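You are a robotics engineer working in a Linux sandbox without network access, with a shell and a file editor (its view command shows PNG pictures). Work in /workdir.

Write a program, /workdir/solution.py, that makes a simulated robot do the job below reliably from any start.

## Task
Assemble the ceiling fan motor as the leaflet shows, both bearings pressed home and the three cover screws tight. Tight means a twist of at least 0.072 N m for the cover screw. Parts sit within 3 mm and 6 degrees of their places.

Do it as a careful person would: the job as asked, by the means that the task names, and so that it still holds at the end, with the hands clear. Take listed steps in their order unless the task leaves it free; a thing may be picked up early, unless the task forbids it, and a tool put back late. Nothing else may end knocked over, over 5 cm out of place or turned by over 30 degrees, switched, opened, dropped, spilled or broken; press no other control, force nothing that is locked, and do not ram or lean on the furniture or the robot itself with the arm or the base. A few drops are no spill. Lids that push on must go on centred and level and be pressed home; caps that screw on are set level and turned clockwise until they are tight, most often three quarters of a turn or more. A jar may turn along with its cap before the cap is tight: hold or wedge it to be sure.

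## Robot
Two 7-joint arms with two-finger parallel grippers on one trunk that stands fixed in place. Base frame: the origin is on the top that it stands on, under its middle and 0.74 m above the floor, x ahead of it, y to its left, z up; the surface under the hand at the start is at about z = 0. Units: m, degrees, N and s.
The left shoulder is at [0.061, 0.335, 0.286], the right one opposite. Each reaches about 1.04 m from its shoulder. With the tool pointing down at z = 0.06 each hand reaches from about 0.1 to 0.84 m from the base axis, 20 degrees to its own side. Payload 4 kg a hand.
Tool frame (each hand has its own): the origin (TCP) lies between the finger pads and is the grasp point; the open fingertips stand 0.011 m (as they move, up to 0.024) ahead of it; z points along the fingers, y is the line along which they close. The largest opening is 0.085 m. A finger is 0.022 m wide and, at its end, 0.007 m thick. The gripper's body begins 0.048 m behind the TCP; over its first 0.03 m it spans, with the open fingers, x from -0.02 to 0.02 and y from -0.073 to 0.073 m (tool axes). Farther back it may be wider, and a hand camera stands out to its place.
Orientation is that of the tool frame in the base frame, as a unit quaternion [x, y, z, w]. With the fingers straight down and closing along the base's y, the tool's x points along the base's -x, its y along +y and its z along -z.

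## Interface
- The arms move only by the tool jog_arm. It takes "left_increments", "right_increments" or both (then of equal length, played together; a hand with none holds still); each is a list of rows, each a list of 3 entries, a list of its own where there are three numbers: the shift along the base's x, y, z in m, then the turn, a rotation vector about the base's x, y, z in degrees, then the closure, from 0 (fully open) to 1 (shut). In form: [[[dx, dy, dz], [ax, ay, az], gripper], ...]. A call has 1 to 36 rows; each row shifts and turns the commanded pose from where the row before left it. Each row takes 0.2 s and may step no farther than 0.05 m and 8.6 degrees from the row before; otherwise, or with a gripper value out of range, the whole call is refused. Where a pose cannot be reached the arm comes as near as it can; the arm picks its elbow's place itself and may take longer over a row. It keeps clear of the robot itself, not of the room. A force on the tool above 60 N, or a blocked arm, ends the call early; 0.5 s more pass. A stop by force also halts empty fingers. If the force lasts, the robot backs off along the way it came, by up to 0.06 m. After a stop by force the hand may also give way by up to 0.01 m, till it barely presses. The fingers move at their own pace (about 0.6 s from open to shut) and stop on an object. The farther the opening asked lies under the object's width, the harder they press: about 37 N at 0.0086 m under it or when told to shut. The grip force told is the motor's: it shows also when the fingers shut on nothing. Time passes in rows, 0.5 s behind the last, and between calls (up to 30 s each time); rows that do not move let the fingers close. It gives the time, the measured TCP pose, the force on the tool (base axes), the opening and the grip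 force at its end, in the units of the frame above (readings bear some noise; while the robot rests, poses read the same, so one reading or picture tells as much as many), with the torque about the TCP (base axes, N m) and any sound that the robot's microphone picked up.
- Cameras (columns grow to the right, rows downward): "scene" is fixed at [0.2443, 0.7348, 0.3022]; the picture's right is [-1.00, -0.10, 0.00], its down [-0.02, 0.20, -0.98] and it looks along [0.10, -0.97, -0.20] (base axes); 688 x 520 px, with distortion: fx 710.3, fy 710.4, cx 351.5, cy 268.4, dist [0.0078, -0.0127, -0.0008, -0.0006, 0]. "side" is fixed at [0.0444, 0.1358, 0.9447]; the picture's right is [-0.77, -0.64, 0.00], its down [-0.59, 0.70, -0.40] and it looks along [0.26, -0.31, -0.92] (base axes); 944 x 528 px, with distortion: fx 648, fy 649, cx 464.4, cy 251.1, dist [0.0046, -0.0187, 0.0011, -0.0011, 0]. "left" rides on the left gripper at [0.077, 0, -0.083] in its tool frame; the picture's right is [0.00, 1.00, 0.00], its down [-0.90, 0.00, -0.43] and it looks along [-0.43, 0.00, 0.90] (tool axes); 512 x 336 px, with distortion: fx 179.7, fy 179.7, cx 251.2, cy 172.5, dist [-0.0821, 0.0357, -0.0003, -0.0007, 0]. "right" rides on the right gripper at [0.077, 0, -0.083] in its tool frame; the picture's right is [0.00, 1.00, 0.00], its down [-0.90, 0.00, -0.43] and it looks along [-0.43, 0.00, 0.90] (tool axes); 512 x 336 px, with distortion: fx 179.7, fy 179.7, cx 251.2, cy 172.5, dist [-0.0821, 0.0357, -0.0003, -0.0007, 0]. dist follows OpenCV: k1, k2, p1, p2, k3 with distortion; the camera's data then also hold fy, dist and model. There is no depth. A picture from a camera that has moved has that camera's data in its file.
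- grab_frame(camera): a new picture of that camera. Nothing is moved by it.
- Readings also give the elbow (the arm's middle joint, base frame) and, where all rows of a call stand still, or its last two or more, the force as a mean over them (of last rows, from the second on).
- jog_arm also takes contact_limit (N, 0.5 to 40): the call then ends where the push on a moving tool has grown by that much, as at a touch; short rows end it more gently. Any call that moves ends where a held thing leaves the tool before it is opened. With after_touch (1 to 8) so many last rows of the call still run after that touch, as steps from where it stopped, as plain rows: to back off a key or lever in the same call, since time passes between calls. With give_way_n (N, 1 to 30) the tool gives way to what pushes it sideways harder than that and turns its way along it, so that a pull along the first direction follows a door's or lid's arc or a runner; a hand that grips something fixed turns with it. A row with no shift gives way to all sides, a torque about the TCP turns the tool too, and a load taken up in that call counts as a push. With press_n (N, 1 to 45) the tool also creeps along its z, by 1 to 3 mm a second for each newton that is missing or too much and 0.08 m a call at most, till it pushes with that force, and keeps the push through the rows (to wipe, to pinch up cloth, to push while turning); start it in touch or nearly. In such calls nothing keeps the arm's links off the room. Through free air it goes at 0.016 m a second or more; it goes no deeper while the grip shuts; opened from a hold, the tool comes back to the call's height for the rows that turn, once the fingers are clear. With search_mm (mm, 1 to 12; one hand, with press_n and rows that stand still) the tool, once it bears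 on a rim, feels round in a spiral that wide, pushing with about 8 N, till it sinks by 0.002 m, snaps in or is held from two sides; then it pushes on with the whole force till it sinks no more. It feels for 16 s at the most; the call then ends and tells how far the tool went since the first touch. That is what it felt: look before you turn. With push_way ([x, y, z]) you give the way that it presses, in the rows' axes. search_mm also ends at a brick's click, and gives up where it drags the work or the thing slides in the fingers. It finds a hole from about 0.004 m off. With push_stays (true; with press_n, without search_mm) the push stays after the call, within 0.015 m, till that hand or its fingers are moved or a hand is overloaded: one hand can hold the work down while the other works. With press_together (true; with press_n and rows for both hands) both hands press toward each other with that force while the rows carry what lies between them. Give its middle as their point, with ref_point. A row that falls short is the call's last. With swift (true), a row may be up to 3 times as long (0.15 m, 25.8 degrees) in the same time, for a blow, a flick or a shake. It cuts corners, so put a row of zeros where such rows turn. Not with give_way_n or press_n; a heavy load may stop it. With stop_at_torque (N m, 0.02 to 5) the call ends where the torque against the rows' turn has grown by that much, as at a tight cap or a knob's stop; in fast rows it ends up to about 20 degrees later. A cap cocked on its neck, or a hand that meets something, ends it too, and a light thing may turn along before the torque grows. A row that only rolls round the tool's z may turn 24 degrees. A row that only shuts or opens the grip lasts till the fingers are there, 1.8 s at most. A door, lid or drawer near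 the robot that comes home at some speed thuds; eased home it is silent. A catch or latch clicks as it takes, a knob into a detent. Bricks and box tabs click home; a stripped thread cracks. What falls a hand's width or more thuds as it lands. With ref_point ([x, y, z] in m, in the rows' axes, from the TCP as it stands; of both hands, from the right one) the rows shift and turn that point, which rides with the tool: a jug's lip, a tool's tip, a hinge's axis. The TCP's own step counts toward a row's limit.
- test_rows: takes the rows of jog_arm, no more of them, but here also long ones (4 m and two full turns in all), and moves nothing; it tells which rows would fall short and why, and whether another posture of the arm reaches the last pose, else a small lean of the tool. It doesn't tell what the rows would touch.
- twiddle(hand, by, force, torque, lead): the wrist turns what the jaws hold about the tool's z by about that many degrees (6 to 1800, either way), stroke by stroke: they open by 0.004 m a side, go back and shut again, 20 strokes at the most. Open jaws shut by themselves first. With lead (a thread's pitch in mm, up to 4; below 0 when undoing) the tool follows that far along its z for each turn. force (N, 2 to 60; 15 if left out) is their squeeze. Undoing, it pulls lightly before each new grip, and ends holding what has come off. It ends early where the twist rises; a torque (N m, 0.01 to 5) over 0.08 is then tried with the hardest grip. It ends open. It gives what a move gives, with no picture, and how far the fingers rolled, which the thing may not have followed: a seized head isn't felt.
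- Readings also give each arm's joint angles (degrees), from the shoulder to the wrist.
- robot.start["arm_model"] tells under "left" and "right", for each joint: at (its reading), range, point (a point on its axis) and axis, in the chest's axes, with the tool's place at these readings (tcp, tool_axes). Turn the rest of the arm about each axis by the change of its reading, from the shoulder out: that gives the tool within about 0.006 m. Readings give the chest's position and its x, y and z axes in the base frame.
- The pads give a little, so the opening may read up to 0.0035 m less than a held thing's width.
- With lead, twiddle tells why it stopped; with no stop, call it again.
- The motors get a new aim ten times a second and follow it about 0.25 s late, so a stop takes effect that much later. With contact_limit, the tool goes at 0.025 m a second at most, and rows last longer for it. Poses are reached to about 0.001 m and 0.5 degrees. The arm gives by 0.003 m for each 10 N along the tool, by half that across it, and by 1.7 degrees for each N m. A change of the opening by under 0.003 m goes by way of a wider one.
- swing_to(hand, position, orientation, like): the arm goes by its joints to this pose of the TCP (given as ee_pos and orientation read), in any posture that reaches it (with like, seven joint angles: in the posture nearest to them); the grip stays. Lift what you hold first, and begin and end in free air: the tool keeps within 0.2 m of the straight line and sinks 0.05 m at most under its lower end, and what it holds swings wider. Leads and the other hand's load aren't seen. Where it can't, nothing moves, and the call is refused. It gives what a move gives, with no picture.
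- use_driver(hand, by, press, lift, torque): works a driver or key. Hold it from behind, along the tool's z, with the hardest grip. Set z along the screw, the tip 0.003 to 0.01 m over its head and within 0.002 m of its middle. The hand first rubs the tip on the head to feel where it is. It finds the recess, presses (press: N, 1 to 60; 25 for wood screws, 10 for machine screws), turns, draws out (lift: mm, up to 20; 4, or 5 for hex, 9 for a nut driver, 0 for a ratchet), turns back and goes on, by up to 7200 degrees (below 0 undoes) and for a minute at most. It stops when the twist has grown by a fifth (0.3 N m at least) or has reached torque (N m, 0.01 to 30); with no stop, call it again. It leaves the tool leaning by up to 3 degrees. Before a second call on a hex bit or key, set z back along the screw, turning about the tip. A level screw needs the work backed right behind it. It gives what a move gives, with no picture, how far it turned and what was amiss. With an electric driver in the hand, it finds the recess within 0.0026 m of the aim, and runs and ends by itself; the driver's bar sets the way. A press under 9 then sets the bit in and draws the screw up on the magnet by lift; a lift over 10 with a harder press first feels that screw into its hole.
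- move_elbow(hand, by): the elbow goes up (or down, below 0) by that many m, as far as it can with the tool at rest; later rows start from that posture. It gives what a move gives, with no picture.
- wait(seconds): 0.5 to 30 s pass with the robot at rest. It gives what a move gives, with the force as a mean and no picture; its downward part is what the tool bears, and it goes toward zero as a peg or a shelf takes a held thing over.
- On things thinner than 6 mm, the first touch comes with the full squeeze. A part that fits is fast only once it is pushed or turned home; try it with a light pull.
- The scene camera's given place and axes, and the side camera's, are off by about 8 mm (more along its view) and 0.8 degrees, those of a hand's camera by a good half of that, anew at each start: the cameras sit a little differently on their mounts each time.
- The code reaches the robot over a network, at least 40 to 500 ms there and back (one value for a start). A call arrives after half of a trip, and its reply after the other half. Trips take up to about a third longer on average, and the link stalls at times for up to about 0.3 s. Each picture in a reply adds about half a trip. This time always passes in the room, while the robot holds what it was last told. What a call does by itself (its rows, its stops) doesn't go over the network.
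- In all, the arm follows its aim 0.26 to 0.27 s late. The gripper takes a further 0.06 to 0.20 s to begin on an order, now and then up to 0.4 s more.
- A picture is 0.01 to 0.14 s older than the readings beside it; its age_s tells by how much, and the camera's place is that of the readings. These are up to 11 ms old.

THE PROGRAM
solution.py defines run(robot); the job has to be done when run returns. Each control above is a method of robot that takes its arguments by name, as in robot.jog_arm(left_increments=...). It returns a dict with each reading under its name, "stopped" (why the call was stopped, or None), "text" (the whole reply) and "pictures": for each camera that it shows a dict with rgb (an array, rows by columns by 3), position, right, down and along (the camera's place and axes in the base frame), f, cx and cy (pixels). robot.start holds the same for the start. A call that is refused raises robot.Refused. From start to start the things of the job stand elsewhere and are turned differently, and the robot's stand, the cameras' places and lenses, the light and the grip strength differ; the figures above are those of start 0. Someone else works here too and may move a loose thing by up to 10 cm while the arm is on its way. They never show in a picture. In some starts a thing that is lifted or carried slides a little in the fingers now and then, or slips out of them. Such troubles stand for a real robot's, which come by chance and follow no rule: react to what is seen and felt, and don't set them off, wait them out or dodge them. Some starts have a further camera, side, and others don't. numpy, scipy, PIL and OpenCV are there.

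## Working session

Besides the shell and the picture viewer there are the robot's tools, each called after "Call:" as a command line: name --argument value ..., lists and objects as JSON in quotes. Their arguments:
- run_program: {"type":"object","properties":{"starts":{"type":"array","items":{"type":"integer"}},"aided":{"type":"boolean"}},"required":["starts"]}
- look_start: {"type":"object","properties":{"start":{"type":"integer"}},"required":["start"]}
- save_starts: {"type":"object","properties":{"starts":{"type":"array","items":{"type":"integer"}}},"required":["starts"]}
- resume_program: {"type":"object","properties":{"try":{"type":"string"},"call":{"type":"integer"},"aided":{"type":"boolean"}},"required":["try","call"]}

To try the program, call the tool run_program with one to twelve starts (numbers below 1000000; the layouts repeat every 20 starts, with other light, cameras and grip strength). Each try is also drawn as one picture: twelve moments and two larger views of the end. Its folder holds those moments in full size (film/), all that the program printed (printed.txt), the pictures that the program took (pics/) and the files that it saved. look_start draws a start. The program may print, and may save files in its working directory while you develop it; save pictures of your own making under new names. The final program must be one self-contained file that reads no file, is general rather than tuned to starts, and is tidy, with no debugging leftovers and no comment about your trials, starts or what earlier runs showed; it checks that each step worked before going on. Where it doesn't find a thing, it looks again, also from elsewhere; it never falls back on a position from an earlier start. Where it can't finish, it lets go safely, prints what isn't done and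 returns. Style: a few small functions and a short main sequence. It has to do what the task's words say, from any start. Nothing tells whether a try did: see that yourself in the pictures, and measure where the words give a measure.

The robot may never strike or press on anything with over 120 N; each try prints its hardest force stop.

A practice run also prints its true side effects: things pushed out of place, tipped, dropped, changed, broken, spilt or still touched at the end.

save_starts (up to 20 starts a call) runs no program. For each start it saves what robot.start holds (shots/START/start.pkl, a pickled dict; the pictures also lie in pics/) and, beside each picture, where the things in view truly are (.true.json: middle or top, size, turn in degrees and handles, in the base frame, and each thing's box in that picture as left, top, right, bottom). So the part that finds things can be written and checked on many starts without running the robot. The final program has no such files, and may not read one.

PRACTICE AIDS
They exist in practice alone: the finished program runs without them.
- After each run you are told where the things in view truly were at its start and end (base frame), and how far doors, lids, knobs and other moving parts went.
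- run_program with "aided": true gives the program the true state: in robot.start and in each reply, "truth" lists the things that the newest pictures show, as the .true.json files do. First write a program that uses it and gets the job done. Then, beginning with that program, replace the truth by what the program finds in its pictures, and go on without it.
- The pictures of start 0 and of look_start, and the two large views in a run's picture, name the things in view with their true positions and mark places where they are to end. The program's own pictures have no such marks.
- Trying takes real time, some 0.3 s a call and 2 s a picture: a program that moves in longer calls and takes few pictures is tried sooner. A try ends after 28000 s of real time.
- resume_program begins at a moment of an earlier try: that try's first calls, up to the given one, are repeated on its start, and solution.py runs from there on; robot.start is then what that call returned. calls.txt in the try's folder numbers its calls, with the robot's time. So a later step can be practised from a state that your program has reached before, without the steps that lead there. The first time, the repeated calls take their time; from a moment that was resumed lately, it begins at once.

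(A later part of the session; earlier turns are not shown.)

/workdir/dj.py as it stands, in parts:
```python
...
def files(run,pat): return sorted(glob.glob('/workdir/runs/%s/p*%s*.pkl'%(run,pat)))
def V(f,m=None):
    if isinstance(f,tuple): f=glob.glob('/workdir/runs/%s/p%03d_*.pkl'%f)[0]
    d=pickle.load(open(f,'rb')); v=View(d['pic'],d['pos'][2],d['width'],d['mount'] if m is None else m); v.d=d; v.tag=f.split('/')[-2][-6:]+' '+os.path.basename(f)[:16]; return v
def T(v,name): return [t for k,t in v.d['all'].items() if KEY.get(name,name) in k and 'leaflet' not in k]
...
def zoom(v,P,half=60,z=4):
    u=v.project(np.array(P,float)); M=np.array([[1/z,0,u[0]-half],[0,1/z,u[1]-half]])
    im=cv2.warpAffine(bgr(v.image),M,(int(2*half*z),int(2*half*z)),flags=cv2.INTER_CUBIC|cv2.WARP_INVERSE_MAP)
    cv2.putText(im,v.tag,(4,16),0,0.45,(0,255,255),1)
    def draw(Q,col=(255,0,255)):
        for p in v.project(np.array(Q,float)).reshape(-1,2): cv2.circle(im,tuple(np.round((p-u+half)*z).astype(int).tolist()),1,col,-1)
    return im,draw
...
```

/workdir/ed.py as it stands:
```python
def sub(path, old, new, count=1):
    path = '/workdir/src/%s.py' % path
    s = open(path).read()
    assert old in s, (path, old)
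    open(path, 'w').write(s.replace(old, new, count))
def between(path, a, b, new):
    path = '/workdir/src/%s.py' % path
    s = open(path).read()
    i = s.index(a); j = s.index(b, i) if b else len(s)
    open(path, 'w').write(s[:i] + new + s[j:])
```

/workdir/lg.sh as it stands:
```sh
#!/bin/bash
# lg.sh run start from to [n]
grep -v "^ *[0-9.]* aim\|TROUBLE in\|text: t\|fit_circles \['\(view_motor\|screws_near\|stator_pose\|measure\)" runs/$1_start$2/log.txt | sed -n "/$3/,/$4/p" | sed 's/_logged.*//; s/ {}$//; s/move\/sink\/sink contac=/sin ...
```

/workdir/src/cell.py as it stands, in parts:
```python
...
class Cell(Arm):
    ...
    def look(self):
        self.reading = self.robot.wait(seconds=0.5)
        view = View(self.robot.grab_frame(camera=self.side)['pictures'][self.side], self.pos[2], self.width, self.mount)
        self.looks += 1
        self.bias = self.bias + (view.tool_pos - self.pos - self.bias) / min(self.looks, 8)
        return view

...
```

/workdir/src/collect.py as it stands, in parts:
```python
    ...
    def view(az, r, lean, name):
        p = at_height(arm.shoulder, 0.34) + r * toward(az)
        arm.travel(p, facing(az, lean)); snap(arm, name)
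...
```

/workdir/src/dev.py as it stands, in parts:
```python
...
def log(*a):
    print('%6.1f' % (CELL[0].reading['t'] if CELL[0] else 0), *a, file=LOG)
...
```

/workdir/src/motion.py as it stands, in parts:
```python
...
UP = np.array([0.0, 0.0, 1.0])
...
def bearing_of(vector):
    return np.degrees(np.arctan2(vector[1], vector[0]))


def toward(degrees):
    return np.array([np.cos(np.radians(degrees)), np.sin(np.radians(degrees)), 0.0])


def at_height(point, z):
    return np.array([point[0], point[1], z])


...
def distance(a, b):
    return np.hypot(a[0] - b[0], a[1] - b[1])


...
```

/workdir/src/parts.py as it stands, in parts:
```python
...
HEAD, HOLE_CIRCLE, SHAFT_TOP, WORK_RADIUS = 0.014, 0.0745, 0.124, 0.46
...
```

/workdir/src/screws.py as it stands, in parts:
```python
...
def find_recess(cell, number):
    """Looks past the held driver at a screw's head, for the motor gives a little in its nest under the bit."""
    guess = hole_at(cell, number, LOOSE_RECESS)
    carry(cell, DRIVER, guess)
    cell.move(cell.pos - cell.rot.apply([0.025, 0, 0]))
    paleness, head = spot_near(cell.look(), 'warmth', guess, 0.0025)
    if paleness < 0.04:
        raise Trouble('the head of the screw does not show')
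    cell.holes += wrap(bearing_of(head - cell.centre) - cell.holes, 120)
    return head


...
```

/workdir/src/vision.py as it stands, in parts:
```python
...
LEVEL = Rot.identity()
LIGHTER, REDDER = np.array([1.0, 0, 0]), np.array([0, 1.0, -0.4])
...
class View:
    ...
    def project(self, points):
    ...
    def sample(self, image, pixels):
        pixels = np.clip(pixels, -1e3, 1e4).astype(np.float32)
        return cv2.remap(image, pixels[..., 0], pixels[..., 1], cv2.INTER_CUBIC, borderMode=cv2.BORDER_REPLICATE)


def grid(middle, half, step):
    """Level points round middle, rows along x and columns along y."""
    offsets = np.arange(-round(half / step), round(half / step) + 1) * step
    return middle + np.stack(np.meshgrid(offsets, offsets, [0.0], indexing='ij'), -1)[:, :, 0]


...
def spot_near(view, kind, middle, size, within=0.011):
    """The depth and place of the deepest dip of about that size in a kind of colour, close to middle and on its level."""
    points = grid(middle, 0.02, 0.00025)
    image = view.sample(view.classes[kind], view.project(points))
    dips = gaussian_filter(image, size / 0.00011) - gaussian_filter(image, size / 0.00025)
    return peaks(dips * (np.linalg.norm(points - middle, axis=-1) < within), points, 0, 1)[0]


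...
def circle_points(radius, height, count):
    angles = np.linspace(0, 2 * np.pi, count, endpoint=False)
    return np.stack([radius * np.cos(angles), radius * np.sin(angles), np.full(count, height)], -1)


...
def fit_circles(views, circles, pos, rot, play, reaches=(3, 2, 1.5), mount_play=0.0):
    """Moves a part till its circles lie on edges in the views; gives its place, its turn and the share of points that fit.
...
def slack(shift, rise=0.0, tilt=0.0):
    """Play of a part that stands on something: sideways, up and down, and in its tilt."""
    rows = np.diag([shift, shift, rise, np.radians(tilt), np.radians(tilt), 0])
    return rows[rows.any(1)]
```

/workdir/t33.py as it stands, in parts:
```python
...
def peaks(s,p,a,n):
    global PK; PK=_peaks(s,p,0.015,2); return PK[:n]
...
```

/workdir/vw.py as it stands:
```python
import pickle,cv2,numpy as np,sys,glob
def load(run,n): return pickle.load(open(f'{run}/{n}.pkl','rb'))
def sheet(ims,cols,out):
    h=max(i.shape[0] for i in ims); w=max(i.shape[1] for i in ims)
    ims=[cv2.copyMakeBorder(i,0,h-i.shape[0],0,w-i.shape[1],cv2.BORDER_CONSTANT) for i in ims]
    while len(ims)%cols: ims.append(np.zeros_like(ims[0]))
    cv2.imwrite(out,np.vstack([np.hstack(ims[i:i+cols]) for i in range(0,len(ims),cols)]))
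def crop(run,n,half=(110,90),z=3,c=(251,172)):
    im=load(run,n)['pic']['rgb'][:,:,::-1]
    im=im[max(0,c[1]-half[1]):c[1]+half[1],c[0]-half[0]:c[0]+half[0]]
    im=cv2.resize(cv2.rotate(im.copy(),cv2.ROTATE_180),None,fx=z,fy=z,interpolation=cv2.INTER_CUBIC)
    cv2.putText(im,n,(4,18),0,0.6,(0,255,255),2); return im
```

```bash
cd /workdir && cat > t39.py <<'E'
from dj import *
def dip(view, kind, middle, size, sign=1):
    points = grid(middle, 0.02, 0.00025)
    image = sign*view.sample(view.classes[kind], view.project(points))
    return gaussian_filter(image, size / 0.00011) - gaussian_filter(image, size / 0.00025), points
res={}
ims=[]
for f in files('032_start*','find_recess'):
    v=V(f)
    sc=min(T(v,'screw'),key=lambda t: distance(t['centre'],v.tool_pos))
    p=np.array(sc['centre']); p[2]=0.0496
    rad=toward(bearing_of(p-v.d['centre'])); tan=np.cross(UP,rad)
    w,pts=dip(v,'warmth',p,0.0025); l,_=dip(v,'light',p,0.0025,-1)
    worst=0
    for dt,dr in ((0,0),(0.0045,-0.002),(-0.0045,-0.002),(0,-0.003),(0,0.003)):
        g=p+dt*tan+dr*rad
        m=np.linalg.norm(pts-g,axis=-1)<0.007
        for name,sc_ in (('w',w),('l',l),('w+l',w+0.3*l)):
            s,q=peaks(sc_*m,pts,0.005,1)[0]
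            res.setdefault(name,[]).append([*(1000*(q-p)[:2]),s])
            q2,_,qu=fit_circles([v], [(0.0042,0.014,-LIGHTER)], q - UP * HEAD, LEVEL, slack(0.0015), (2.5, 1.5, 1.5))
            res.setdefault(name+' fit',[]).append([*(1000*(q2-p)[:2]),qu])
            if name=='w' and distance(q2,p)>worst: worst=distance(q2,p); keep=(q,q2,s)
    if worst>0.0016:
        im,draw=zoom(v,p,25,6); draw(p+circle_points(0.0045,0,12)); draw(keep[0],(0,0,255)); draw(keep[1]+UP*HEAD+circle_points(0.0042,0,12),(0,255,0)); ims.append(im); print(v.tag,worst,keep[2],sc['centre'],sc['tilt'])
for k,r in res.items():
    r=np.array(r); d=np.hypot(r[:,0],r[:,1]); print(k,'err med %.2f p90 %.2f max %.2f'%(np.median(d),np.percentile(d,90),d.max()),'score min %.3f med %.3f'%(r[:,2].min(),np.median(r[:,2])))
sheet(ims,4,'v/a.png')
E
python t39.py
```

```text
start2 p068_find_recess 0.0027479860391930247 0.12113802 [0.396, -0.443, 0.043] 0
tart26 p066_find_recess 0.0016591950260749055 0.14424208 [0.595, -0.318, 0.043] 0
tart53 p072_find_recess 0.0019405069386612898 0.15223978 [0.394, -0.145, 0.043] 0
tart57 p065_find_recess 0.011139640842167179 0.112051606 [0.506, -0.225, 0.043] 0
tart57 p071_find_recess 0.009440796690028029 0.109900825 [0.505, -0.226, 0.043] 0
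tart57 p077_find_recess 0.010730861570413178 0.08557305 [0.506, -0.226, 0.043] 0
w err med 1.25 p90 2.06 max 9.96 score min 0.060 med 0.141
w fit err med 0.94 p90 1.66 max 11.14 score min 0.344 med 1.000
l err med 1.12 p90 2.25 max 9.95 score min 0.085 med 0.312
l fit err med 0.83 p90 1.47 max 11.19 score min 0.294 med 1.000
w+l err med 1.06 p90 1.95 max 9.89 score min 0.061 med 0.231
w+l fit err med 0.84 p90 1.56 max 11.19 score min 0.467 med 1.000
```

View /workdir/v/a.png

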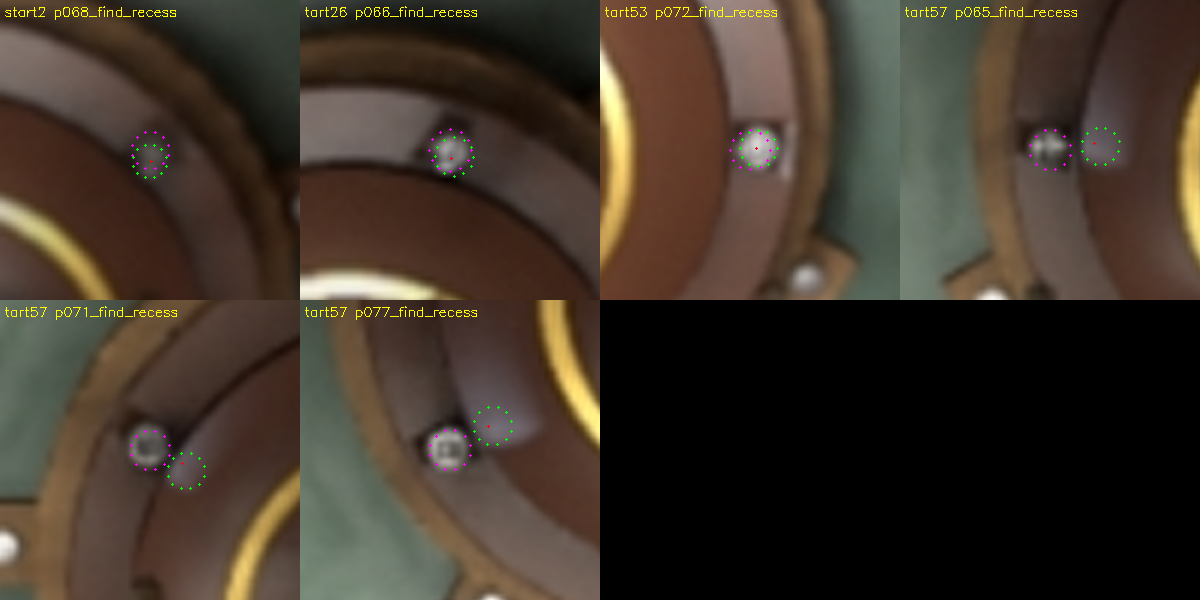

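```bash
cd /workdir && cat > t39.py <<'E'
from dj import *
import re
for s in (44,45,47,50,53,54,57,59,2,26,31,3):
    L=open('runs/032_start%d/log.txt'%s).read()
    recs=re.findall(r"spot_near \['find_recess'\] \S+ \[(.*?)\]\n.*?find_recess \[(.*?)\]",L)
    for f,(o,p) in zip(files('032_start%d'%s,'find_recess'),recs):
        v=V(f); g=np.array(p.split(),float)-np.r_[np.array(o.split(),float),0]/1000
        sc=min(T(v,'screw'),key=lambda t: distance(t['centre'],v.tool_pos)); p=at_height(sc['centre'],0.0496)
        c=v.d['centre']; rad=toward(bearing_of(p-c)); tan=np.cross(UP,rad)
        a=spot_near(v,'warmth',g,0.0025,0.006)
        b=max((spot_near(v,'warmth',g+k*tan,0.0025,0.003) for k in (-0.006,-0.003,0,0.003,0.006)),key=lambda x:x[0])
        print(v.tag,'true-guess r %.1f t %.1f'%(1000*(p-g)@rad,1000*(p-g)@tan),' disc %.3f %.1f  band %.3f %.1f'%(a[0],1000*distance(a[1],p),b[0],1000*distance(b[1],p)))
E
python t39.py
```

```text
tart44 p074_find_recess true-guess r -1.3 t 1.7  disc 0.162 0.7  band 0.162 0.7
tart44 p075_find_recess true-guess r 0.1 t -0.4  disc 0.141 1.6  band 0.141 1.6
tart44 p076_find_recess true-guess r -1.2 t -3.0  disc 0.152 0.9  band 0.152 0.9
tart45 p068_find_recess true-guess r -1.8 t 0.2  disc 0.152 1.4  band 0.152 1.4
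tart45 p069_find_recess true-guess r 1.5 t -1.4  disc 0.158 1.5  band 0.158 1.5
tart45 p070_find_recess true-guess r -0.6 t -2.5  disc 0.157 1.7  band 0.157 1.8
tart47 p068_find_recess true-guess r -0.7 t -1.1  disc 0.153 0.9  band 0.153 0.9
tart47 p069_find_recess true-guess r -1.1 t -0.2  disc 0.120 2.4  band 0.120 2.5
tart47 p070_find_recess true-guess r 0.3 t 1.9  disc 0.132 0.7  band 0.132 0.7
tart50 p067_find_recess true-guess r 0.7 t 0.9  disc 0.186 2.0  band 0.186 2.1
tart50 p068_find_recess true-guess r 0.6 t -1.6  disc 0.175 0.1  band 0.175 0.1
tart50 p069_find_recess true-guess r -2.7 t -0.1  disc 0.161 0.8  band 0.161 0.8
tart53 p071_find_recess true-guess r 0.6 t -0.3  disc 0.147 1.2  band 0.147 1.2
tart53 p072_find_recess true-guess r -1.8 t -4.2  disc 0.152 1.5  band 0.152 1.4
tart53 p073_find_recess true-guess r -2.0 t 2.6  disc 0.157 1.2  band 0.157 1.3
tart54 p078_find_recess true-guess r -1.1 t 1.0  disc 0.142 1.1  band 0.142 1.1
tart54 p079_find_recess true-guess r 0.3 t -1.9  disc 0.152 2.1  band 0.152 1.9
tart54 p080_find_recess true-guess r -1.1 t -0.4  disc 0.060 0.5  band 0.060 0.5
tart54 p086_find_recess true-guess r -1.3 t 0.2  disc 0.117 0.7  band 0.117 0.7
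tart57 p063_find_recess true-guess r -0.1 t 0.9  disc 0.105 1.1  band 0.105 1.1
tart57 p064_find_recess true-guess r -0.6 t -1.1  disc 0.130 1.7  band 0.130 1.7
tart57 p065_find_recess true-guess r -1.3 t -0.5  disc 0.088 1.1  band 0.088 1.1
tart57 p071_find_recess true-guess r -1.1 t 1.7  disc 0.105 1.3  band 0.105 1.3
tart57 p077_find_recess true-guess r -1.0 t 0.7  disc 0.084 1.4  band 0.084 1.4
tart57 p083_find_recess true-guess r -0.4 t -1.2  disc 0.119 0.6  band 0.119 0.7
tart59 p113_find_recess true-guess r -0.2 t 0.6  disc 0.138 0.6  band 0.138 0.6
tart59 p114_find_recess true-guess r 1.1 t -0.5  disc 0.136 1.6  band 0.136 1.6
tart59 p115_find_recess true-guess r -0.7 t -4.8  disc 0.156 0.4  band 0.156 0.6
start2 p067_find_recess true-guess r -0.9 t 1.2  disc 0.125 0.9  band 0.125 0.9
start2 p068_find_recess true-guess r -0.1 t -0.8  disc 0.121 3.0  band 0.121 2.8
start2 p069_find_recess true-guess r -0.8 t -0.1  disc 0.112 0.2  band 0.112 0.2
start2 p075_find_recess true-guess r -0.5 t -0.3  disc 0.145 0.4  band 0.145 0.6
tart26 p065_find_recess true-guess r -0.4 t 0.7  disc 0.129 1.2  band 0.129 1.2
tart26 p066_find_recess true-guess r 0.6 t -1.9  disc 0.144 1.8  band 0.144 1.6
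tart26 p067_find_recess true-guess r -1.3 t -0.0  disc 0.107 1.7  band 0.107 1.7
tart31 p064_find_recess true-guess r -0.6 t -2.7  disc 0.142 1.8  band 0.142 1.8
tart31 p065_find_recess true-guess r 0.0 t -0.1  disc 0.146 1.0  band 0.146 1.1
tart31 p066_find_recess true-guess r 0.7 t -1.9  disc 0.137 1.5  band 0.137 1.6
start3 p084_find_recess true-guess r -1.2 t -0.5  disc 0.115 1.2  band 0.115 1.2
start3 p085_find_recess true-guess r -1.0 t 0.0  disc 0.142 0.8  band 0.142 0.8
start3 p086_find_recess true-guess r -0.1 t -1.3  disc 0.131 1.1  band 0.131 1.1
```

```bash
cd /workdir && python - <<'E'
from ed import *
sub('screws',"spot_near(cell.look(), 'warmth', guess, 0.0025)","spot_near(cell.look(), 'warmth', guess, 0.0025, 0.006)")
E
for s in 45 47 2; do echo "=== $s"; ./lg.sh 032 $s "===== press the black" "===== fit the rotor" 34 200; done
```

```text
=== 45
 167.6 ===== press the black bearing home True snap call 105 real 183
 172.3 #109 p020_view_motor_fit_ring
 179.2 #113 p021_view_motor_fit_ring
 179.2 view_motor [ 0.3594 -0.0803  0.    ] err [-0.6 -0.3  0. ] tilt 0.0/0 yaws [-90.0, 106.0]
 184.5 #117 p022_inspect_find_place
 184.5 find rotor ring [ 0.2174 -0.2606  0.    ] err [-0.6  0.4  0. ] tilt 0.0/0
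 188.7 #121 p023_pick_place_fit_ring
 188.7 fit_circles ['pick'] shift [-0.2  0.   0. ] tilt 0.0 q 0.80
 196.6 close_on TROUBLE the fingers missed the rotor ring w 0.0
 196.6 pick TROUBLE the fingers missed the rotor ring w 0.0
 211.0 #135 p024_view_motor_fit_ring
 217.6 #139 p025_view_motor_fit_ring
 217.6 view_motor [ 0.3594 -0.0802  0.    ] err [-0.6 -0.2  0. ] tilt 0.0/0 yaws [-90.0, 106.0]
 223.0 #143 p026_inspect_find_place
 223.0 find rotor ring [ 0.1721 -0.18    0.    ] err [-0.9 -0.   0. ] tilt 0.0/0
 229.0 #147 p027_pick_place_fit_ring
 229.0 fit_circles ['pick'] shift [0.2 0.1 0. ] tilt 0.0 q 0.81
 243.9 close_on rotor ring miss [0.6 0.6 0. ] w 0.0141 grip 33.1
 247.4 #163 p028_look_in_hand_pick_place_fit_ring
 247.4 fit_circles ['look_in_hand'] shift [ 0.1  1.5 -0.2] tilt 0.5 q 0.75
 247.4 look_in_hand rotor ring held [  0.8 -56.9  26.2] [ 0.007 -0.006 -1.   ] w 0.0141 err [-0.9  0.1  0. ] tilt 0.5/1
 247.4 pick rotor ring hand roll 95 tilt 0
 253.5 #167 p029_look_in_hand_place_fit_ring
 253.5 fit_circles ['look_in_hand'] shift [-0.2 -0.4 -0.3] tilt 0.6 q 0.62
 253.5 look_in_hand rotor ring held [  0.4 -56.7  26.4] [ 0.014 -0.006 -1.   ] w 0.0141 err [-0.3 -0.7  0.2] tilt 0.6/1
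 261.9 #174 sink 3.5 [0.4001, -0.1217, 0.0605] F [-0.8, 0.2, -5.1] T [-0.22, -0.19, -0.02] w 0.0141 row 7: touch
 264.0    sunk: foot [ 0.3599 -0.0808  0.035 ] F [-0.8, 0.2, -5.1] T [-0.22, -0.19, -0.02]
 266.4 insert rotor ring
 275.8 #186 sink 3 [0.3023, -0.0801, 0.0687] F [0.5, 0.7, 1.6] T [-0.01, 0.02, -0.02] w 0.0 row 8: touch
 278.2 #187 rest/press/press_home press_=10 [0.3023, -0.0801, 0.0686] F [-1.0, -1.1, 8.3] T [-0.01, 0.09, -0.01] w 0.0 
 281.2 press excess -0.0003
 288.9 #197 sink 3 [0.3882, -0.1297, 0.0687] F [-0.3, 0.8, 1.9] T [0.0, 0.0, -0.01] w 0.0 row 8: touch
 291.2 #198 rest/press/press_home press_=10 [0.3882, -0.1297, 0.0687] F [-2.7, -0.9, 8.7] T [-0.01, 0.08, 0.05] w 0.0 
 294.2 press excess -0.0002
=== 47
 151.8 ===== press the black bearing home True snap call 104 real 177
 156.5 #108 p019_view_motor_fit_ring
 162.6 #112 p020_view_motor_fit_ring
 162.6 view_motor [ 0.3598 -0.38    0.    ] err [-0.2 -1.   0. ] tilt 0.0/0 yaws [-90.0, -84.0]
 168.4 #116 p021_inspect_find_place
 168.4 find rotor ring [ 0.172  -0.5995  0.    ] err [ 0.  -0.5  0. ] tilt 0.0/0
 171.7 #120 p022_pick_place_fit_ring
 171.7 fit_circles ['pick'] shift [-0.2 -0.3  0. ] tilt 0.0 q 0.62
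 185.1 close_on rotor ring miss [-0.5 -0.4  0.6] w 0.0142 grip 27.9
 188.4 #136 p023_look_in_hand_pick_place_fit_ring
 188.4 fit_circles ['look_in_hand'] shift [ 0.2 -1.3 -0.3] tilt 1.4 q 0.04
 188.4 look_in_hand TROUBLE the rotor ring has slid in the fingers w 0.0
 188.4 pick TROUBLE the rotor ring has slid in the fingers w 0.0
 201.5 #145 p024_view_motor_fit_ring
 207.6 #149 p025_view_motor_fit_ring
 207.6 view_motor [ 0.3601 -0.38    0.    ] err [ 0.1 -1.   0. ] tilt 0.0/0 yaws [-90.0, -84.0]
 213.5 #153 p026_inspect_find_place
 213.5 find rotor ring [ 0.1709 -0.5997  0.    ] err [-0.1 -0.7  0. ] tilt 0.0/0
 216.7 #157 p027_pick_place_fit_ring
 216.7 fit_circles ['pick'] shift [-0.3  0.7  0. ] tilt 0.0 q 0.61
 230.4 close_on rotor ring miss [ 0.9  0.1 -0.1] w 0.0141 grip 28.2
 233.8 #173 p028_look_in_hand_pick_place_fit_ring
 233.8 fit_circles ['look_in_hand'] shift [-0.1  0.  -1.3] tilt 1.1 q 0.71
 233.8 look_in_hand rotor ring held [ -1.  -56.9  26.9] [ 0.016 -0.006 -1.   ] w 0.0141 err [-1.  -0.4  0.4] tilt 1.1/1
 233.8 pick rotor ring hand roll 31 tilt 0
 239.7 #177 p029_look_in_hand_place_fit_ring
 239.7 fit_circles ['look_in_hand'] shift [ 0.3  0.1 -0.6] tilt 0.6 q 0.64
 239.7 look_in_hand rotor ring held [ -0.8 -57.   27.4] [ 0.012 -0.008 -1.   ] w 0.0141 err [-0.3 -0.3 -0.3] tilt 0.6/1
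 246.9 #184 sink 3.5 [0.3455, -0.436, 0.0606] F [-0.1, -0.1, -5.2] T [-0.29, 0.08, -0.02] w 0.0141 row 8: touch
 249.0    sunk: foot [ 0.3601 -0.3813  0.0335] F [-0.1, -0.1, -5.2] T [-0.29, 0.08, -0.02]
 251.2 insert rotor ring
 256.7 #192 sink 3 [0.3035, -0.3805, 0.0687] F [0.4, 0.0, 0.3] T [-0.03, -0.03, -0.02] w 0.0 row 7: touch
 258.7 #193 rest/press/press_home press_=10 [0.3034, -0.3805, 0.0686] F [-0.6, -0.9, 11.4] T [0.0, 0.06, -0.02] w 0.0 
 261.5 press excess -0.0003
=== 2
 144.2 ===== press the black bearing home True snap call 102 real 168
 148.7 #106 p019_view_motor_fit_ring
 154.7 #110 p020_view_motor_fit_ring
 154.7 view_motor [ 0.3593 -0.3802  0.    ] err [-0.7 -0.2  0. ] tilt 0.0/0 yaws [-90.0, -79.0]
 160.4 #114 p021_inspect_find_place
 160.4 find rotor ring [ 0.1859 -0.5914  0.    ] err [-1.1  0.6  0. ] tilt 0.0/0
 163.7 #118 p022_pick_place_fit_ring
 163.7 fit_circles ['pick'] shift [0.  0.1 0. ] tilt 0.0 q 0.70
 163.7 #119 move/close_on/pick contac=5 [0.1307, -0.6065, 0.0414] F [0.4, -0.3, 0.4] T [-0.01, 0.03, -0.05] w 0.0316 row 10: touch
 166.4 close_on TROUBLE the fingers met something beside the rotor ring w 0.0316
 166.4 pick TROUBLE the fingers met something beside the rotor ring w 0.0316
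 178.5 #128 p023_view_motor_fit_ring
 184.6 #132 p024_view_motor_fit_ring
 184.6 view_motor [ 0.3593 -0.3801  0.    ] err [-0.7 -0.1  0. ] tilt 0.0/0 yaws [-90.0, -79.0]
 190.4 #136 p025_inspect_find_place
 190.4 find rotor ring [ 0.0919 -0.5554  0.    ] err [-2.1 -0.4  0. ] tilt 0.0/0
 193.9 #140 p026_pick_place_fit_ring
 193.9 fit_circles ['pick'] shift [0.8 0.1 0. ] tilt 0.0 q 0.65
 207.2 close_on rotor ring miss [-0.   0.  -0.2] w 0.0139 grip 37.0
 210.4 #156 p027_look_in_hand_pick_place_fit_ring
 210.4 fit_circles ['look_in_hand'] shift [-1.1  0.5  0.4] tilt 0.8 q 0.63
 210.4 look_in_hand rotor ring held [ -1.  -56.9  25. ] [ 0.014  0.008 -1.   ] w 0.0139 err [-1.1 -0.3  1.3] tilt 0.8/1
 210.4 pick rotor ring hand roll 34 tilt 0
 216.9 #160 p028_look_in_hand_place_fit_ring
 216.9 fit_circles ['look_in_hand'] shift [-0.   0.2 -0.2] tilt 0.9 q 0.53
 216.9 look_in_hand rotor ring held [ -1.1 -57.2  25.2] [-0.002 -0.001 -1.   ] w 0.0139 err [-0.9 -0.2  0.9] tilt 0.9/1
 224.2 #167 sink 3.5 [0.3463, -0.4365, 0.0604] F [0.1, -0.2, -5.4] T [-0.31, 0.07, -0.03] w 0.0139 row 7: touch
 226.1    sunk: foot [ 0.3596 -0.3813  0.0352] F [0.1, -0.2, -5.4] T [-0.31, 0.07, -0.03]
 228.2 insert rotor ring
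 234.1 #176 sink 3 [0.3046, -0.3813, 0.0687] F [0.2, 0.1, 0.0] T [0.0, -0.02, -0.03] w 0.0001 row 10: touch
 236.5 #177 rest/press/press_home press_=10 [0.3045, -0.3812, 0.0686] F [-1.2, -1.6, 10.5] T [0.0, 0.05, 0.0] w 0.0001 
 239.2 press excess -0.0003
 246.2 #187 sink 3 [0.3889, -0.4296, 0.0688] F [-0.7, -0.8, 0.7] T [0.0, -0.02, 0.01] w 0.0001 row 7: touch
 248.3 #188 rest/press/press_home press_=10 [0.3891, -0.4295, 0.0688] F [-1.9, 1.7, 10.0] T [0.02, 0.04, 0.0] w 0.0001 
```

```bash
cd /workdir && for s in 59; do echo "=== $s"; ./lg.sh 032 $s "===== press the black" "===== fit the rotor" 60 200;  ./lg.sh 032 $s "===== press the red" "===== fit the upper" 40 200; done
```

```text
=== 59
 157.0 ===== press the black bearing home True snap call 104 real 180
 161.7 #108 p019_view_motor_fit_ring
 168.3 #112 p020_view_motor_fit_ring
 168.3 view_motor [ 0.3596 -0.0796  0.    ] err [0.6 0.4 0. ] tilt 0.0/0 yaws [-90.0, -90.0]
 173.2 #116 p021_inspect_find_place
 173.2 find rotor ring [ 0.1856 -0.2192  0.    ] err [-0.4  0.8  0. ] tilt 0.0/0
 176.8 #120 p022_pick_place_fit_ring
 176.8 fit_circles ['pick'] shift [ 0.2 -0.4  0. ] tilt 0.0 q 0.77
 176.8 #121 move/close_on/pick contac=5 [0.149, -0.1764, 0.0389] F [-0.3, 0.1, 1.4] T [-0.01, -0.01, -0.03] w 0.0323 row 10: touch
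 180.3 close_on TROUBLE the fingers met something beside the rotor ring w 0.0323
 180.3 pick TROUBLE the fingers met something beside the rotor ring w 0.0323
 193.1 #130 p023_view_motor_fit_ring
 199.6 #134 p024_view_motor_fit_ring
 199.6 view_motor [ 0.3595 -0.0797  0.    ] err [0.5 0.3 0. ] tilt 0.0/0 yaws [-90.0, -90.0]
 204.4 #138 p025_inspect_find_place
 204.4 find rotor ring [ 0.0977 -0.227   0.    ] err [-0.3  2.   0. ] tilt 0.0/0
 208.4 #142 p026_pick_place_fit_ring
 208.4 fit_circles ['pick'] shift [ 0.3 -0.2  0. ] tilt 0.0 q 0.75
 223.7 close_on rotor ring miss [ 1.  -1.2  1.1] w 0.0143 grip 34.1
 223.7 #156 move/rise/pick  [0.1569, -0.2322, 0.0584] F [0.3, 0.4, -1.3] T [-0.02, 0.0, 0.03] w 0.0 row 8: the held thing left the tool
 226.4 pick TROUBLE the rotor ring did not come up w 0.0
 240.1 #165 p027_view_motor_fit_ring
 246.7 #169 p028_view_motor_fit_ring
 246.7 view_motor [ 0.3594 -0.0797  0.    ] err [0.4 0.3 0. ] tilt 0.0/0 yaws [-90.0, -90.0]
 251.2 #173 p029_inspect_find_place
 251.2 find rotor ring [ 0.1004 -0.2252  0.    ] err [0.4 0.8 0. ] tilt 0.0/0
 254.8 #177 p030_pick_place_fit_ring
 254.8 fit_circles ['pick'] shift [0.  0.2 0. ] tilt 0.0 q 0.71
 270.1 close_on rotor ring miss [-0.4  0.5  0.6] w 0.0144 grip 33.8
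 273.6 #193 p031_look_in_hand_pick_place_fit_ring
 273.6 fit_circles ['look_in_hand'] shift [ 3.7  1.8 -1.2] tilt 0.6 q 0.46
 273.6 look_in_hand rotor ring held [ 7.7 58.5 29.7] [-0.491 -0.005 -0.871] w 0.0144 err [ 0.4 -0.7 -1.2] tilt 0.6/0
 273.6 pick rotor ring hand roll -53 tilt 29
 280.2 #197 p032_look_in_hand_place_fit_ring
 280.2 fit_circles ['look_in_hand'] shift [-0.2  0.3 -0.3] tilt 0.2 q 0.43
 280.2 look_in_hand rotor ring held [ 7.8 58.1 29.9] [-0.49  -0.001 -0.872] w 0.0144 err [ 0.3 -0.2 -0.7] tilt 0.2/1
 288.5 #204 sink 3.5 [0.3371, -0.0266, 0.0625] F [0.7, -1.0, -5.1] T [0.24, 0.13, 0.0] w 0.0144 row 9: touch
 290.9    sunk: foot [ 0.3591 -0.0802  0.0326] F [0.7, -1.0, -5.1] T [0.24, 0.13, 0.0]
 293.3 insert rotor ring
 300.2 #213 sink 3 [0.3017, -0.0823, 0.0689] F [-0.4, -1.0, 1.3] T [-0.03, -0.01, 0.03] w 0.0 row 7: touch
 302.3 #214 rest/press/press_home press_=10 [0.3018, -0.0821, 0.0688] F [-0.7, -1.6, 10.4] T [-0.06, 0.05, 0.0] w 0.0 
 305.4 press excess -0.0001
 313.2 #224 sink 3 [0.3904, -0.129, 0.0688] F [0.6, 0.2, 0.9] T [-0.01, 0.03, 0.03] w 0.0 row 7: touch
 315.3 #225 rest/press/press_home press_=10 [0.3905, -0.129, 0.0688] F [-2.6, -0.8, 9.8] T [0.01, 0.04, 0.02] w 0.0 
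 318.3 press excess -0.0001
 326.5 #235 sink 3 [0.3876, -0.0296, 0.0689] F [0.2, -0.7, 0.3] T [-0.02, -0.04, 0.01] w 0.0 row 8: touch
 328.9 #236 rest/press/press_home press_=10 [0.3878, -0.0294, 0.0688] F [-1.5, -1.3, 9.2] T [-0.04, -0.02, 0.02] w 0.0 
 331.9 press excess -0.0001
 331.9 ===== fit the rotor ring True None call 237 real 374
 752.9 ===== press the red bearing home True snap call 557 real 871
 757.4 #561 p085_view_motor_view_shaft_fit_upper_cover
 763.9 #565 p086_view_motor_view_shaft_fit_upper_cover
 763.9 view_motor [ 0.3597 -0.0793  0.    ] err [-0.3  0.7  0. ] tilt 0.0/0 yaws [-90.0, -90.0]
 763.9 hole_angle 59.80 off -0.03
 763.9 fit_circles ['view_shaft'] shift [ 0.4 -1.5  0. ] tilt 0.7 q 0.26
 763.9 view_shaft shaft off [-0.1 -0.2 -0. ] holes 59.8 true [-90.0]
 768.5 #569 p087_inspect_find_place
 768.5 find upper cover [0.4241 0.1811 0.    ] err [0.1 0.1 0. ] tilt 0.0/0
 771.8 #573 p088_pick_place_fit_upper_cover
 771.8 fit_circles ['pick'] shift [ 0.2 -0.1  0. ] tilt 0.0 q 0.91
 771.8 hole_angle 60.00 off 0.20
 786.9 close_on upper cover miss [ 0.5 -0.4  0.7] w 0.0425 grip 33.7
 786.9 #587 move/rise/pick  [0.4248, 0.1803, 0.0814] F [-1.0, -0.2, -0.4] T [-0.01, -0.02, -0.01] w 0.0 row 8: the held thing left the tool
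 789.5 pick TROUBLE the upper cover did not come up w 0.0
 804.5 #596 p089_view_motor_view_shaft_fit_upper_cover
 811.3 #600 p090_view_motor_view_shaft_fit_upper_cover
 811.3 view_motor [ 0.3597 -0.0793  0.    ] err [-0.3  0.7  0. ] tilt 0.0/0 yaws [-90.0, -88.0]
 811.3 hole_angle 59.77 off -0.03
 811.3 fit_circles ['view_shaft'] shift [-0.3  2.3  0. ] tilt 0.8 q 0.26
 811.3 view_shaft shaft off [-0.3  0.7 -0. ] holes 59.8 true [-90.0]
 815.8 #604 p091_inspect_find_place
 815.8 find upper cover [0.4252 0.1816 0.    ] err [0.2 0.6 0. ] tilt 0.0/0
 819.0 #608 p092_pick_place_fit_upper_cover
 819.0 fit_circles ['pick'] shift [ 0.1 -0.3  0. ] tilt 0.0 q 0.85
 819.0 hole_angle 61.93 off 2.17
 834.4 close_on upper cover miss [ 0.3 -0.6 -0.6] w 0.0428 grip 33.8
 837.9 #624 p093_look_in_hand_pick_place_fit_upper_cover
 837.9 fit_circles ['look_in_hand'] shift [ 0.8 -0.2  0.2] tilt 0.2 q 0.84
 837.9 look_in_hand upper cover held [ 0.5  0.3 49.5] [-0.002  0.003 -1.   ] w 0.0428 err [-0.1  0.6  0.2] tilt 0.2/0
 837.9 pick upper cover hand roll 35 tilt 0
 845.9 #628 p094_look_in_hand_place_fit_upper_cover_logge
 845.9 fit_circles ['look_in_hand'] shift [-0.1  0.1  0. ] tilt 0.0 q 0.72
 845.9 look_in_hand upper cover held [ 0.6  0.2 49.5] [-0.002  0.001 -1.   ] w 0.0428 err [0.2 0.4 0.7] tilt 0.0/0
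 858.6 #633 sink 3.5 [0.3596, -0.0803, 0.086] F [0.0, -0.4, -2.0] T [-0.03, 0.0, 0.02] w 0.0428 row 9: touch
 861.4    sunk: foot [ 0.3597 -0.0792  0.0365] F [0.0, -0.4, -2.0] T [-0.03, 0.0, 0.02]
 863.9 insert upper cover
 873.7 #644 sink 3 [0.3608, -0.0811, 0.102] F [-1.1, -0.7, 0.7] T [-0.03, 0.0, 0.01] w 0.0238 row 10: touch
 876.3 #645 rest/press/press_home press_=10 [0.3612, -0.081, 0.1018] F [-1.4, -1.5, 10.1] T [0.02, 0.13, 0.02] w 0.0243 
 880.2 press excess -0.0002
```

```bash
cd /workdir && cat drops.py; for r in 022 023 024 025 026 027 032; do python drops.py $r; done 2>&1 | cut -c1-170 | head -70; ./lg.sh 032 59 "===== fit the rotor" "===== press the red" 200 150 | grep -E "TROUBLE|=====|find |left the"
```

```text
import glob,re,sys
for d in sorted(sum([glob.glob('runs/%s_*'%r) for r in sys.argv[1:]],[])):
    out=[]; last=None; n=0
    try: L=open(d+'/log.txt').read().split('\n')
    except: continue
    for i,l in enumerate(L):
        m=re.match(r' *([0-9.]+) (.*)',l)
        if not m: continue
        t=float(m[1]); s=m[2]
        k=re.match(r'close_on (.*) miss',s)
        if k: last=(t,k[1]); n+=1
        if 'left the tool' in s and s.startswith('#') or 'look_in_hand TROUBLE' in s:
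            out.append('%s +%.1fs %s'%(last and last[1][:9],last and t-last[0] or 0,s.split(' ')[1][:22]))
    print(d[5:],n,out)
022_start0 9 []
022_start18 9 []
022_start2 19 ['upper cov +0.0s move/rise/pick', 'upper cov +3.3s TROUBLE']
022_start23 1 ['small bla +8.6s TROUBLE']
022_start26 11 ['large red +52.2s move/rise/press']
022_start29 13 []
022_start30 12 ['small bla +3.7s travel/carry/place']
022_start31 12 []
022_start34 11 []
022_start35 12 ['large red +44.2s move/rise/press']
022_start36 14 ['rotor rin +4.0s travel/carry/place']
022_start8 13 []
023_start0 10 []
023_start1 12 ['rotor rin +9.8s TROUBLE', 'rotor rin +11.9s travel/carry/set_down', 'large red +3.7s travel/carry/place']
023_start12 16 []
023_start18 10 []
023_start2 11 ['screw +1.4s move/pinch_screw/set_s']
023_start23 11 []
023_start26 18 ['rotor rin +3.9s travel/carry/place', 'large red +3.9s travel/carry/place']
023_start29 10 []
023_start31 9 []
023_start35 10 []
023_start36 13 ['large red +3.3s TROUBLE']
023_start8 10 []
024_start0 4 []
024_start1 4 []
024_start12 4 []
024_start18 4 []
024_start2 4 []
024_start23 4 []
024_start26 4 []
024_start29 4 []
024_start31 4 []
024_start35 4 []
024_start36 4 []
024_start8 4 []
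025_start0 0 []
025_start18 0 []
025_start23 0 []
025_start29 0 []
025_start8 0 []
026_start0 7 []
026_start12 3 []
026_start18 6 []
026_start2 5 ['upper cov +0.0s move/rise/pick', 'upper cov +3.2s travel/carry/place', 'screw +77.9s travel/lay_down/lay_ou']
026_start23 2 []
026_start26 6 ['screw +125.4s travel/lay_down/lay_ou']
026_start29 4 []
026_start31 6 []
026_start35 2 []
026_start5 7 []
026_start7 2 []
026_start8 3 ['screw +89.3s move/rise/grab']
027_start0 2 []
027_start1 2 []
027_start12 4 []
027_start14 2 []
027_start2 2 []
027_start26 4 ['screw +217.3s rest/fingers/grab']
027_start3 2 ['TROUBLE t +289.7s move/grab/lay_out']
027_start31 2 []
027_start35 4 []
027_start5 7 []
027_start7 2 []
027_start8 2 []
032_start2 11 []
032_start26 10 []
032_start3 12 ['small bla +3.4s travel/carry/place', 'rotor rin +3.3s travel/carry/place']
032_start31 10 []
032_start44 12 ['small bla +3.5s travel/carry/place', 'upper cov +3.5s travel/carry/place']
 331.9 ===== fit the rotor ring True None call 237 real 374
 609.2 find stator [ 0.4394 -0.3437  0.0006] err [ 0.1  1.  -0.8] tilt 18.4/19
 668.8 ===== fit the stator True None call 499 real 787
 684.5 find large red bearing [0.2101 0.1156 0.    ] err [ 0.1  0.6 -0.5] tilt 0.0/0
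 752.9 ===== press the red bearing home True snap call 557 real 871
```

```bash
cd /workdir && ./lg.sh 032 59 "===== fit the rotor" "===== fit the stator" 200 170 | grep -v "fit_circles" | head -70; python drops.py 032 028 029 030 031 | tail -32 | cut -c1-200
```

```text
 331.9 ===== fit the rotor ring True None call 237 real 374
 335.8 #241 p033_view_motor_fit_stator
 342.4 #245 p034_view_motor_fit_stator
 342.4 view_motor [ 0.3596 -0.0793  0.    ] err [-0.4  0.7  0. ] tilt 0.0/0 yaws [-90.0, -90.0]
 348.6 #249 p035_inspect_find_place
 355.7 #253 p036_inspect_find_place
 360.7 #257 p037_inspect_find_place
 366.0 #261 p038_places_to_try_find_place
 372.5 #265 p039_inspect_find_place
 379.6 #269 p040_inspect_find_place
 384.3 #273 p041_inspect_find_place
 390.2 #277 p042_inspect_find_place
 397.2 #281 p043_inspect_find_place
 402.2 #285 p044_inspect_find_place
 408.4 #289 p045_inspect_find_place
 415.4 #293 p046_inspect_find_place
 420.2 #297 p047_inspect_find_place
 426.6 #301 p048_places_to_try_find_place
 432.9 #305 p049_inspect_find_place
 439.9 #309 p050_inspect_find_place
 444.7 #313 p051_inspect_find_place
 451.5 #317 p052_inspect_find_place
 458.5 #321 p053_inspect_find_place
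 463.3 #325 p054_inspect_find_place
 470.0 #329 p055_inspect_find_place
 476.3 #333 p056_inspect_find_place
 481.3 #337 p057_inspect_find_place
 487.4 #341 p058_places_to_try_find_place
 493.9 #345 p059_inspect_find_place
 501.0 #349 p060_inspect_find_place
 505.8 #353 p061_inspect_find_place
 512.1 #357 p062_places_to_try_find_place
 521.8 #377 p063_inspect_find_place
 539.7 #410 p064_inspect_find_place
 543.4 #416 p065_inspect_find_place
 553.1 #420 p066_inspect_find_place
 560.1 #424 p067_inspect_find_place
 564.9 #428 p068_inspect_find_place
 571.4 #432 p069_places_to_try_find_place
 577.4 #436 p070_inspect_find_place
 584.4 #440 p071_inspect_find_place
 589.2 #444 p072_inspect_find_place
 597.4 #448 p073_inspect_find_place
 604.4 #452 p074_inspect_find_place
 609.2 #456 p075_inspect_find_place
 609.2 find stator [ 0.4394 -0.3437  0.0006] err [ 0.1  1.  -0.8] tilt 18.4/19
 614.6 #460 p076_pick_place_fit_stator
 627.1 close_on stator miss [-0.5 -0.9 -0.4] w 0.0147 grip 33.7
 630.6 #473 p077_look_in_hand_pick_place_fit_stator
 630.6 look_in_hand stator held [  4.8   0.7 106.2] [ 0.013 -0.007 -1.   ] w 0.0147 err [ 0.6  0.3 -0.6] tilt 2.5/3
 630.6 pick stator hand roll 51 tilt 3
 637.5 #477 p078_look_in_hand_place_fit_stator
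 637.5 look_in_hand stator held [  4.1   0.6 105.5] [ 0.022 -0.003 -1.   ] w 0.0147 err [-0.   0.3 -0.5] tilt 0.6/0
 646.7 #484 sink 3.5 [0.356, -0.0836, 0.121] F [0.0, -0.9, -6.8] T [-0.03, 0.04, 0.05] w 0.0147 row 15: touch
 650.4    sunk: foot [ 0.3607 -0.0793  0.0156] F [0.0, -0.9, -6.8] T [-0.03, 0.04, 0.05]
 652.3    sunk: foot [ 0.3608 -0.0795  0.0085] F [-0.7, -0.1, -7.1] T [-0.04, 0.04, -0.01]
 654.7 insert stator
 663.4 #497 sink 3 [0.3599, -0.0785, 0.1476] F [-1.1, -0.3, 0.6] T [0.0, 0.0, 0.01] w 0.0 row 8: touch
 665.8 #498 rest/press/press_home press_=10 [0.36, -0.0785, 0.1475] F [-1.4, -1.0, 12.1] T [-0.05, 0.06, 0.0] w 0.0 
 668.8 press excess -0.0004
 668.8 ===== fit the stator True None call 499 real 787
028_start0 0 []
029_start0 1 []
029_start7 1 []
030_start0 1 []
030_start3 1 []
030_start7 1 []
031_start0 4 []
031_start12 7 []
031_start18 7 []
031_start2 2 []
031_start26 7 []
031_start3 7 []
031_start31 7 []
031_start35 9 []
031_start7 7 []
031_start8 6 []
032_start2 11 []
032_start26 10 []
032_start3 12 ['small bla +3.4s travel/carry/place', 'rotor rin +3.3s travel/carry/place']
032_start31 10 []
032_start44 12 ['small bla +3.5s travel/carry/place', 'upper cov +3.5s travel/carry/place']
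032_start45 11 []
032_start47 11 ['rotor rin +3.3s TROUBLE']
032_start50 10 []
032_start53 11 ['stator +3.4s travel/carry/place']
032_start54 14 ['rotor rin +3.3s travel/carry/place', 'rotor rin +3.3s TROUBLE', 'large red +3.3s TROUBLE']
032_start57 13 []
032_start59 12 ['rotor rin +0.0s move/rise/pick', 'upper cov +0.0s move/rise/pick']
```

```bash
cd /workdir && python dj.py 3 032_start59:35,36,37,38,39,40,73,74,75 && sed -n '/#249 p035/,/#261/p' runs/032_start59/log.txt | cut -c1-170; python - <<'E'
from dj import *
for n in (1,5,35,38,73,76):
    v=V(('032_start59',n)); print(n,[(t['centre'],t['tilt']) for t in T(v,'stator')])
E
```

```text
 348.6 #249 p035_inspect_find_place
 355.7 #253 p036_inspect_find_place
 360.7 #257 p037_inspect_find_place
 360.7 fit_circles ['stator_pose'] shift [-3.7  1.  17.4] tilt 25.7 q 0.02
 360.7 fit_circles ['stator_pose'] shift [0.5 0.4 2.2] tilt 25.4 q 0.03
 360.7 fit_circles ['stator_pose'] shift [-0.1  0.3  2.4] tilt 25.1 q 0.03
 360.7 fit_circles ['stator_pose'] shift [-0.3 -7.9  0. ] tilt 31.4 q 0.03
 360.7 fit_circles ['stator_pose'] shift [-0.2  0.3  0.7] tilt 31.0 q 0.04
 360.7 fit_circles ['stator_pose'] shift [ 0.1 -1.   0.3] tilt 32.5 q 0.05
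 360.7 fit_circles ['stator_pose'] shift [-0.1  0.5 -0.1] tilt 11.0 q 0.02
 360.7 fit_circles ['stator_pose'] shift [-0.9 -0.4 -0.1] tilt 12.3 q 0.04
 360.7 fit_circles ['stator_pose'] shift [-0.1 -0.5 -0.5] tilt 12.2 q 0.04
 366.0 #261 p038_places_to_try_find_place
1 [([0.427, -0.358, 0.056], 19)]
5 [([0.427, -0.358, 0.056], 19)]
35 [([0.427, -0.358, 0.056], 19)]
38 [([0.427, -0.358, 0.056], 19)]
73 [([0.427, -0.358, 0.056], 19)]
76 [([0.427, -0.358, 0.056], 19)]
```

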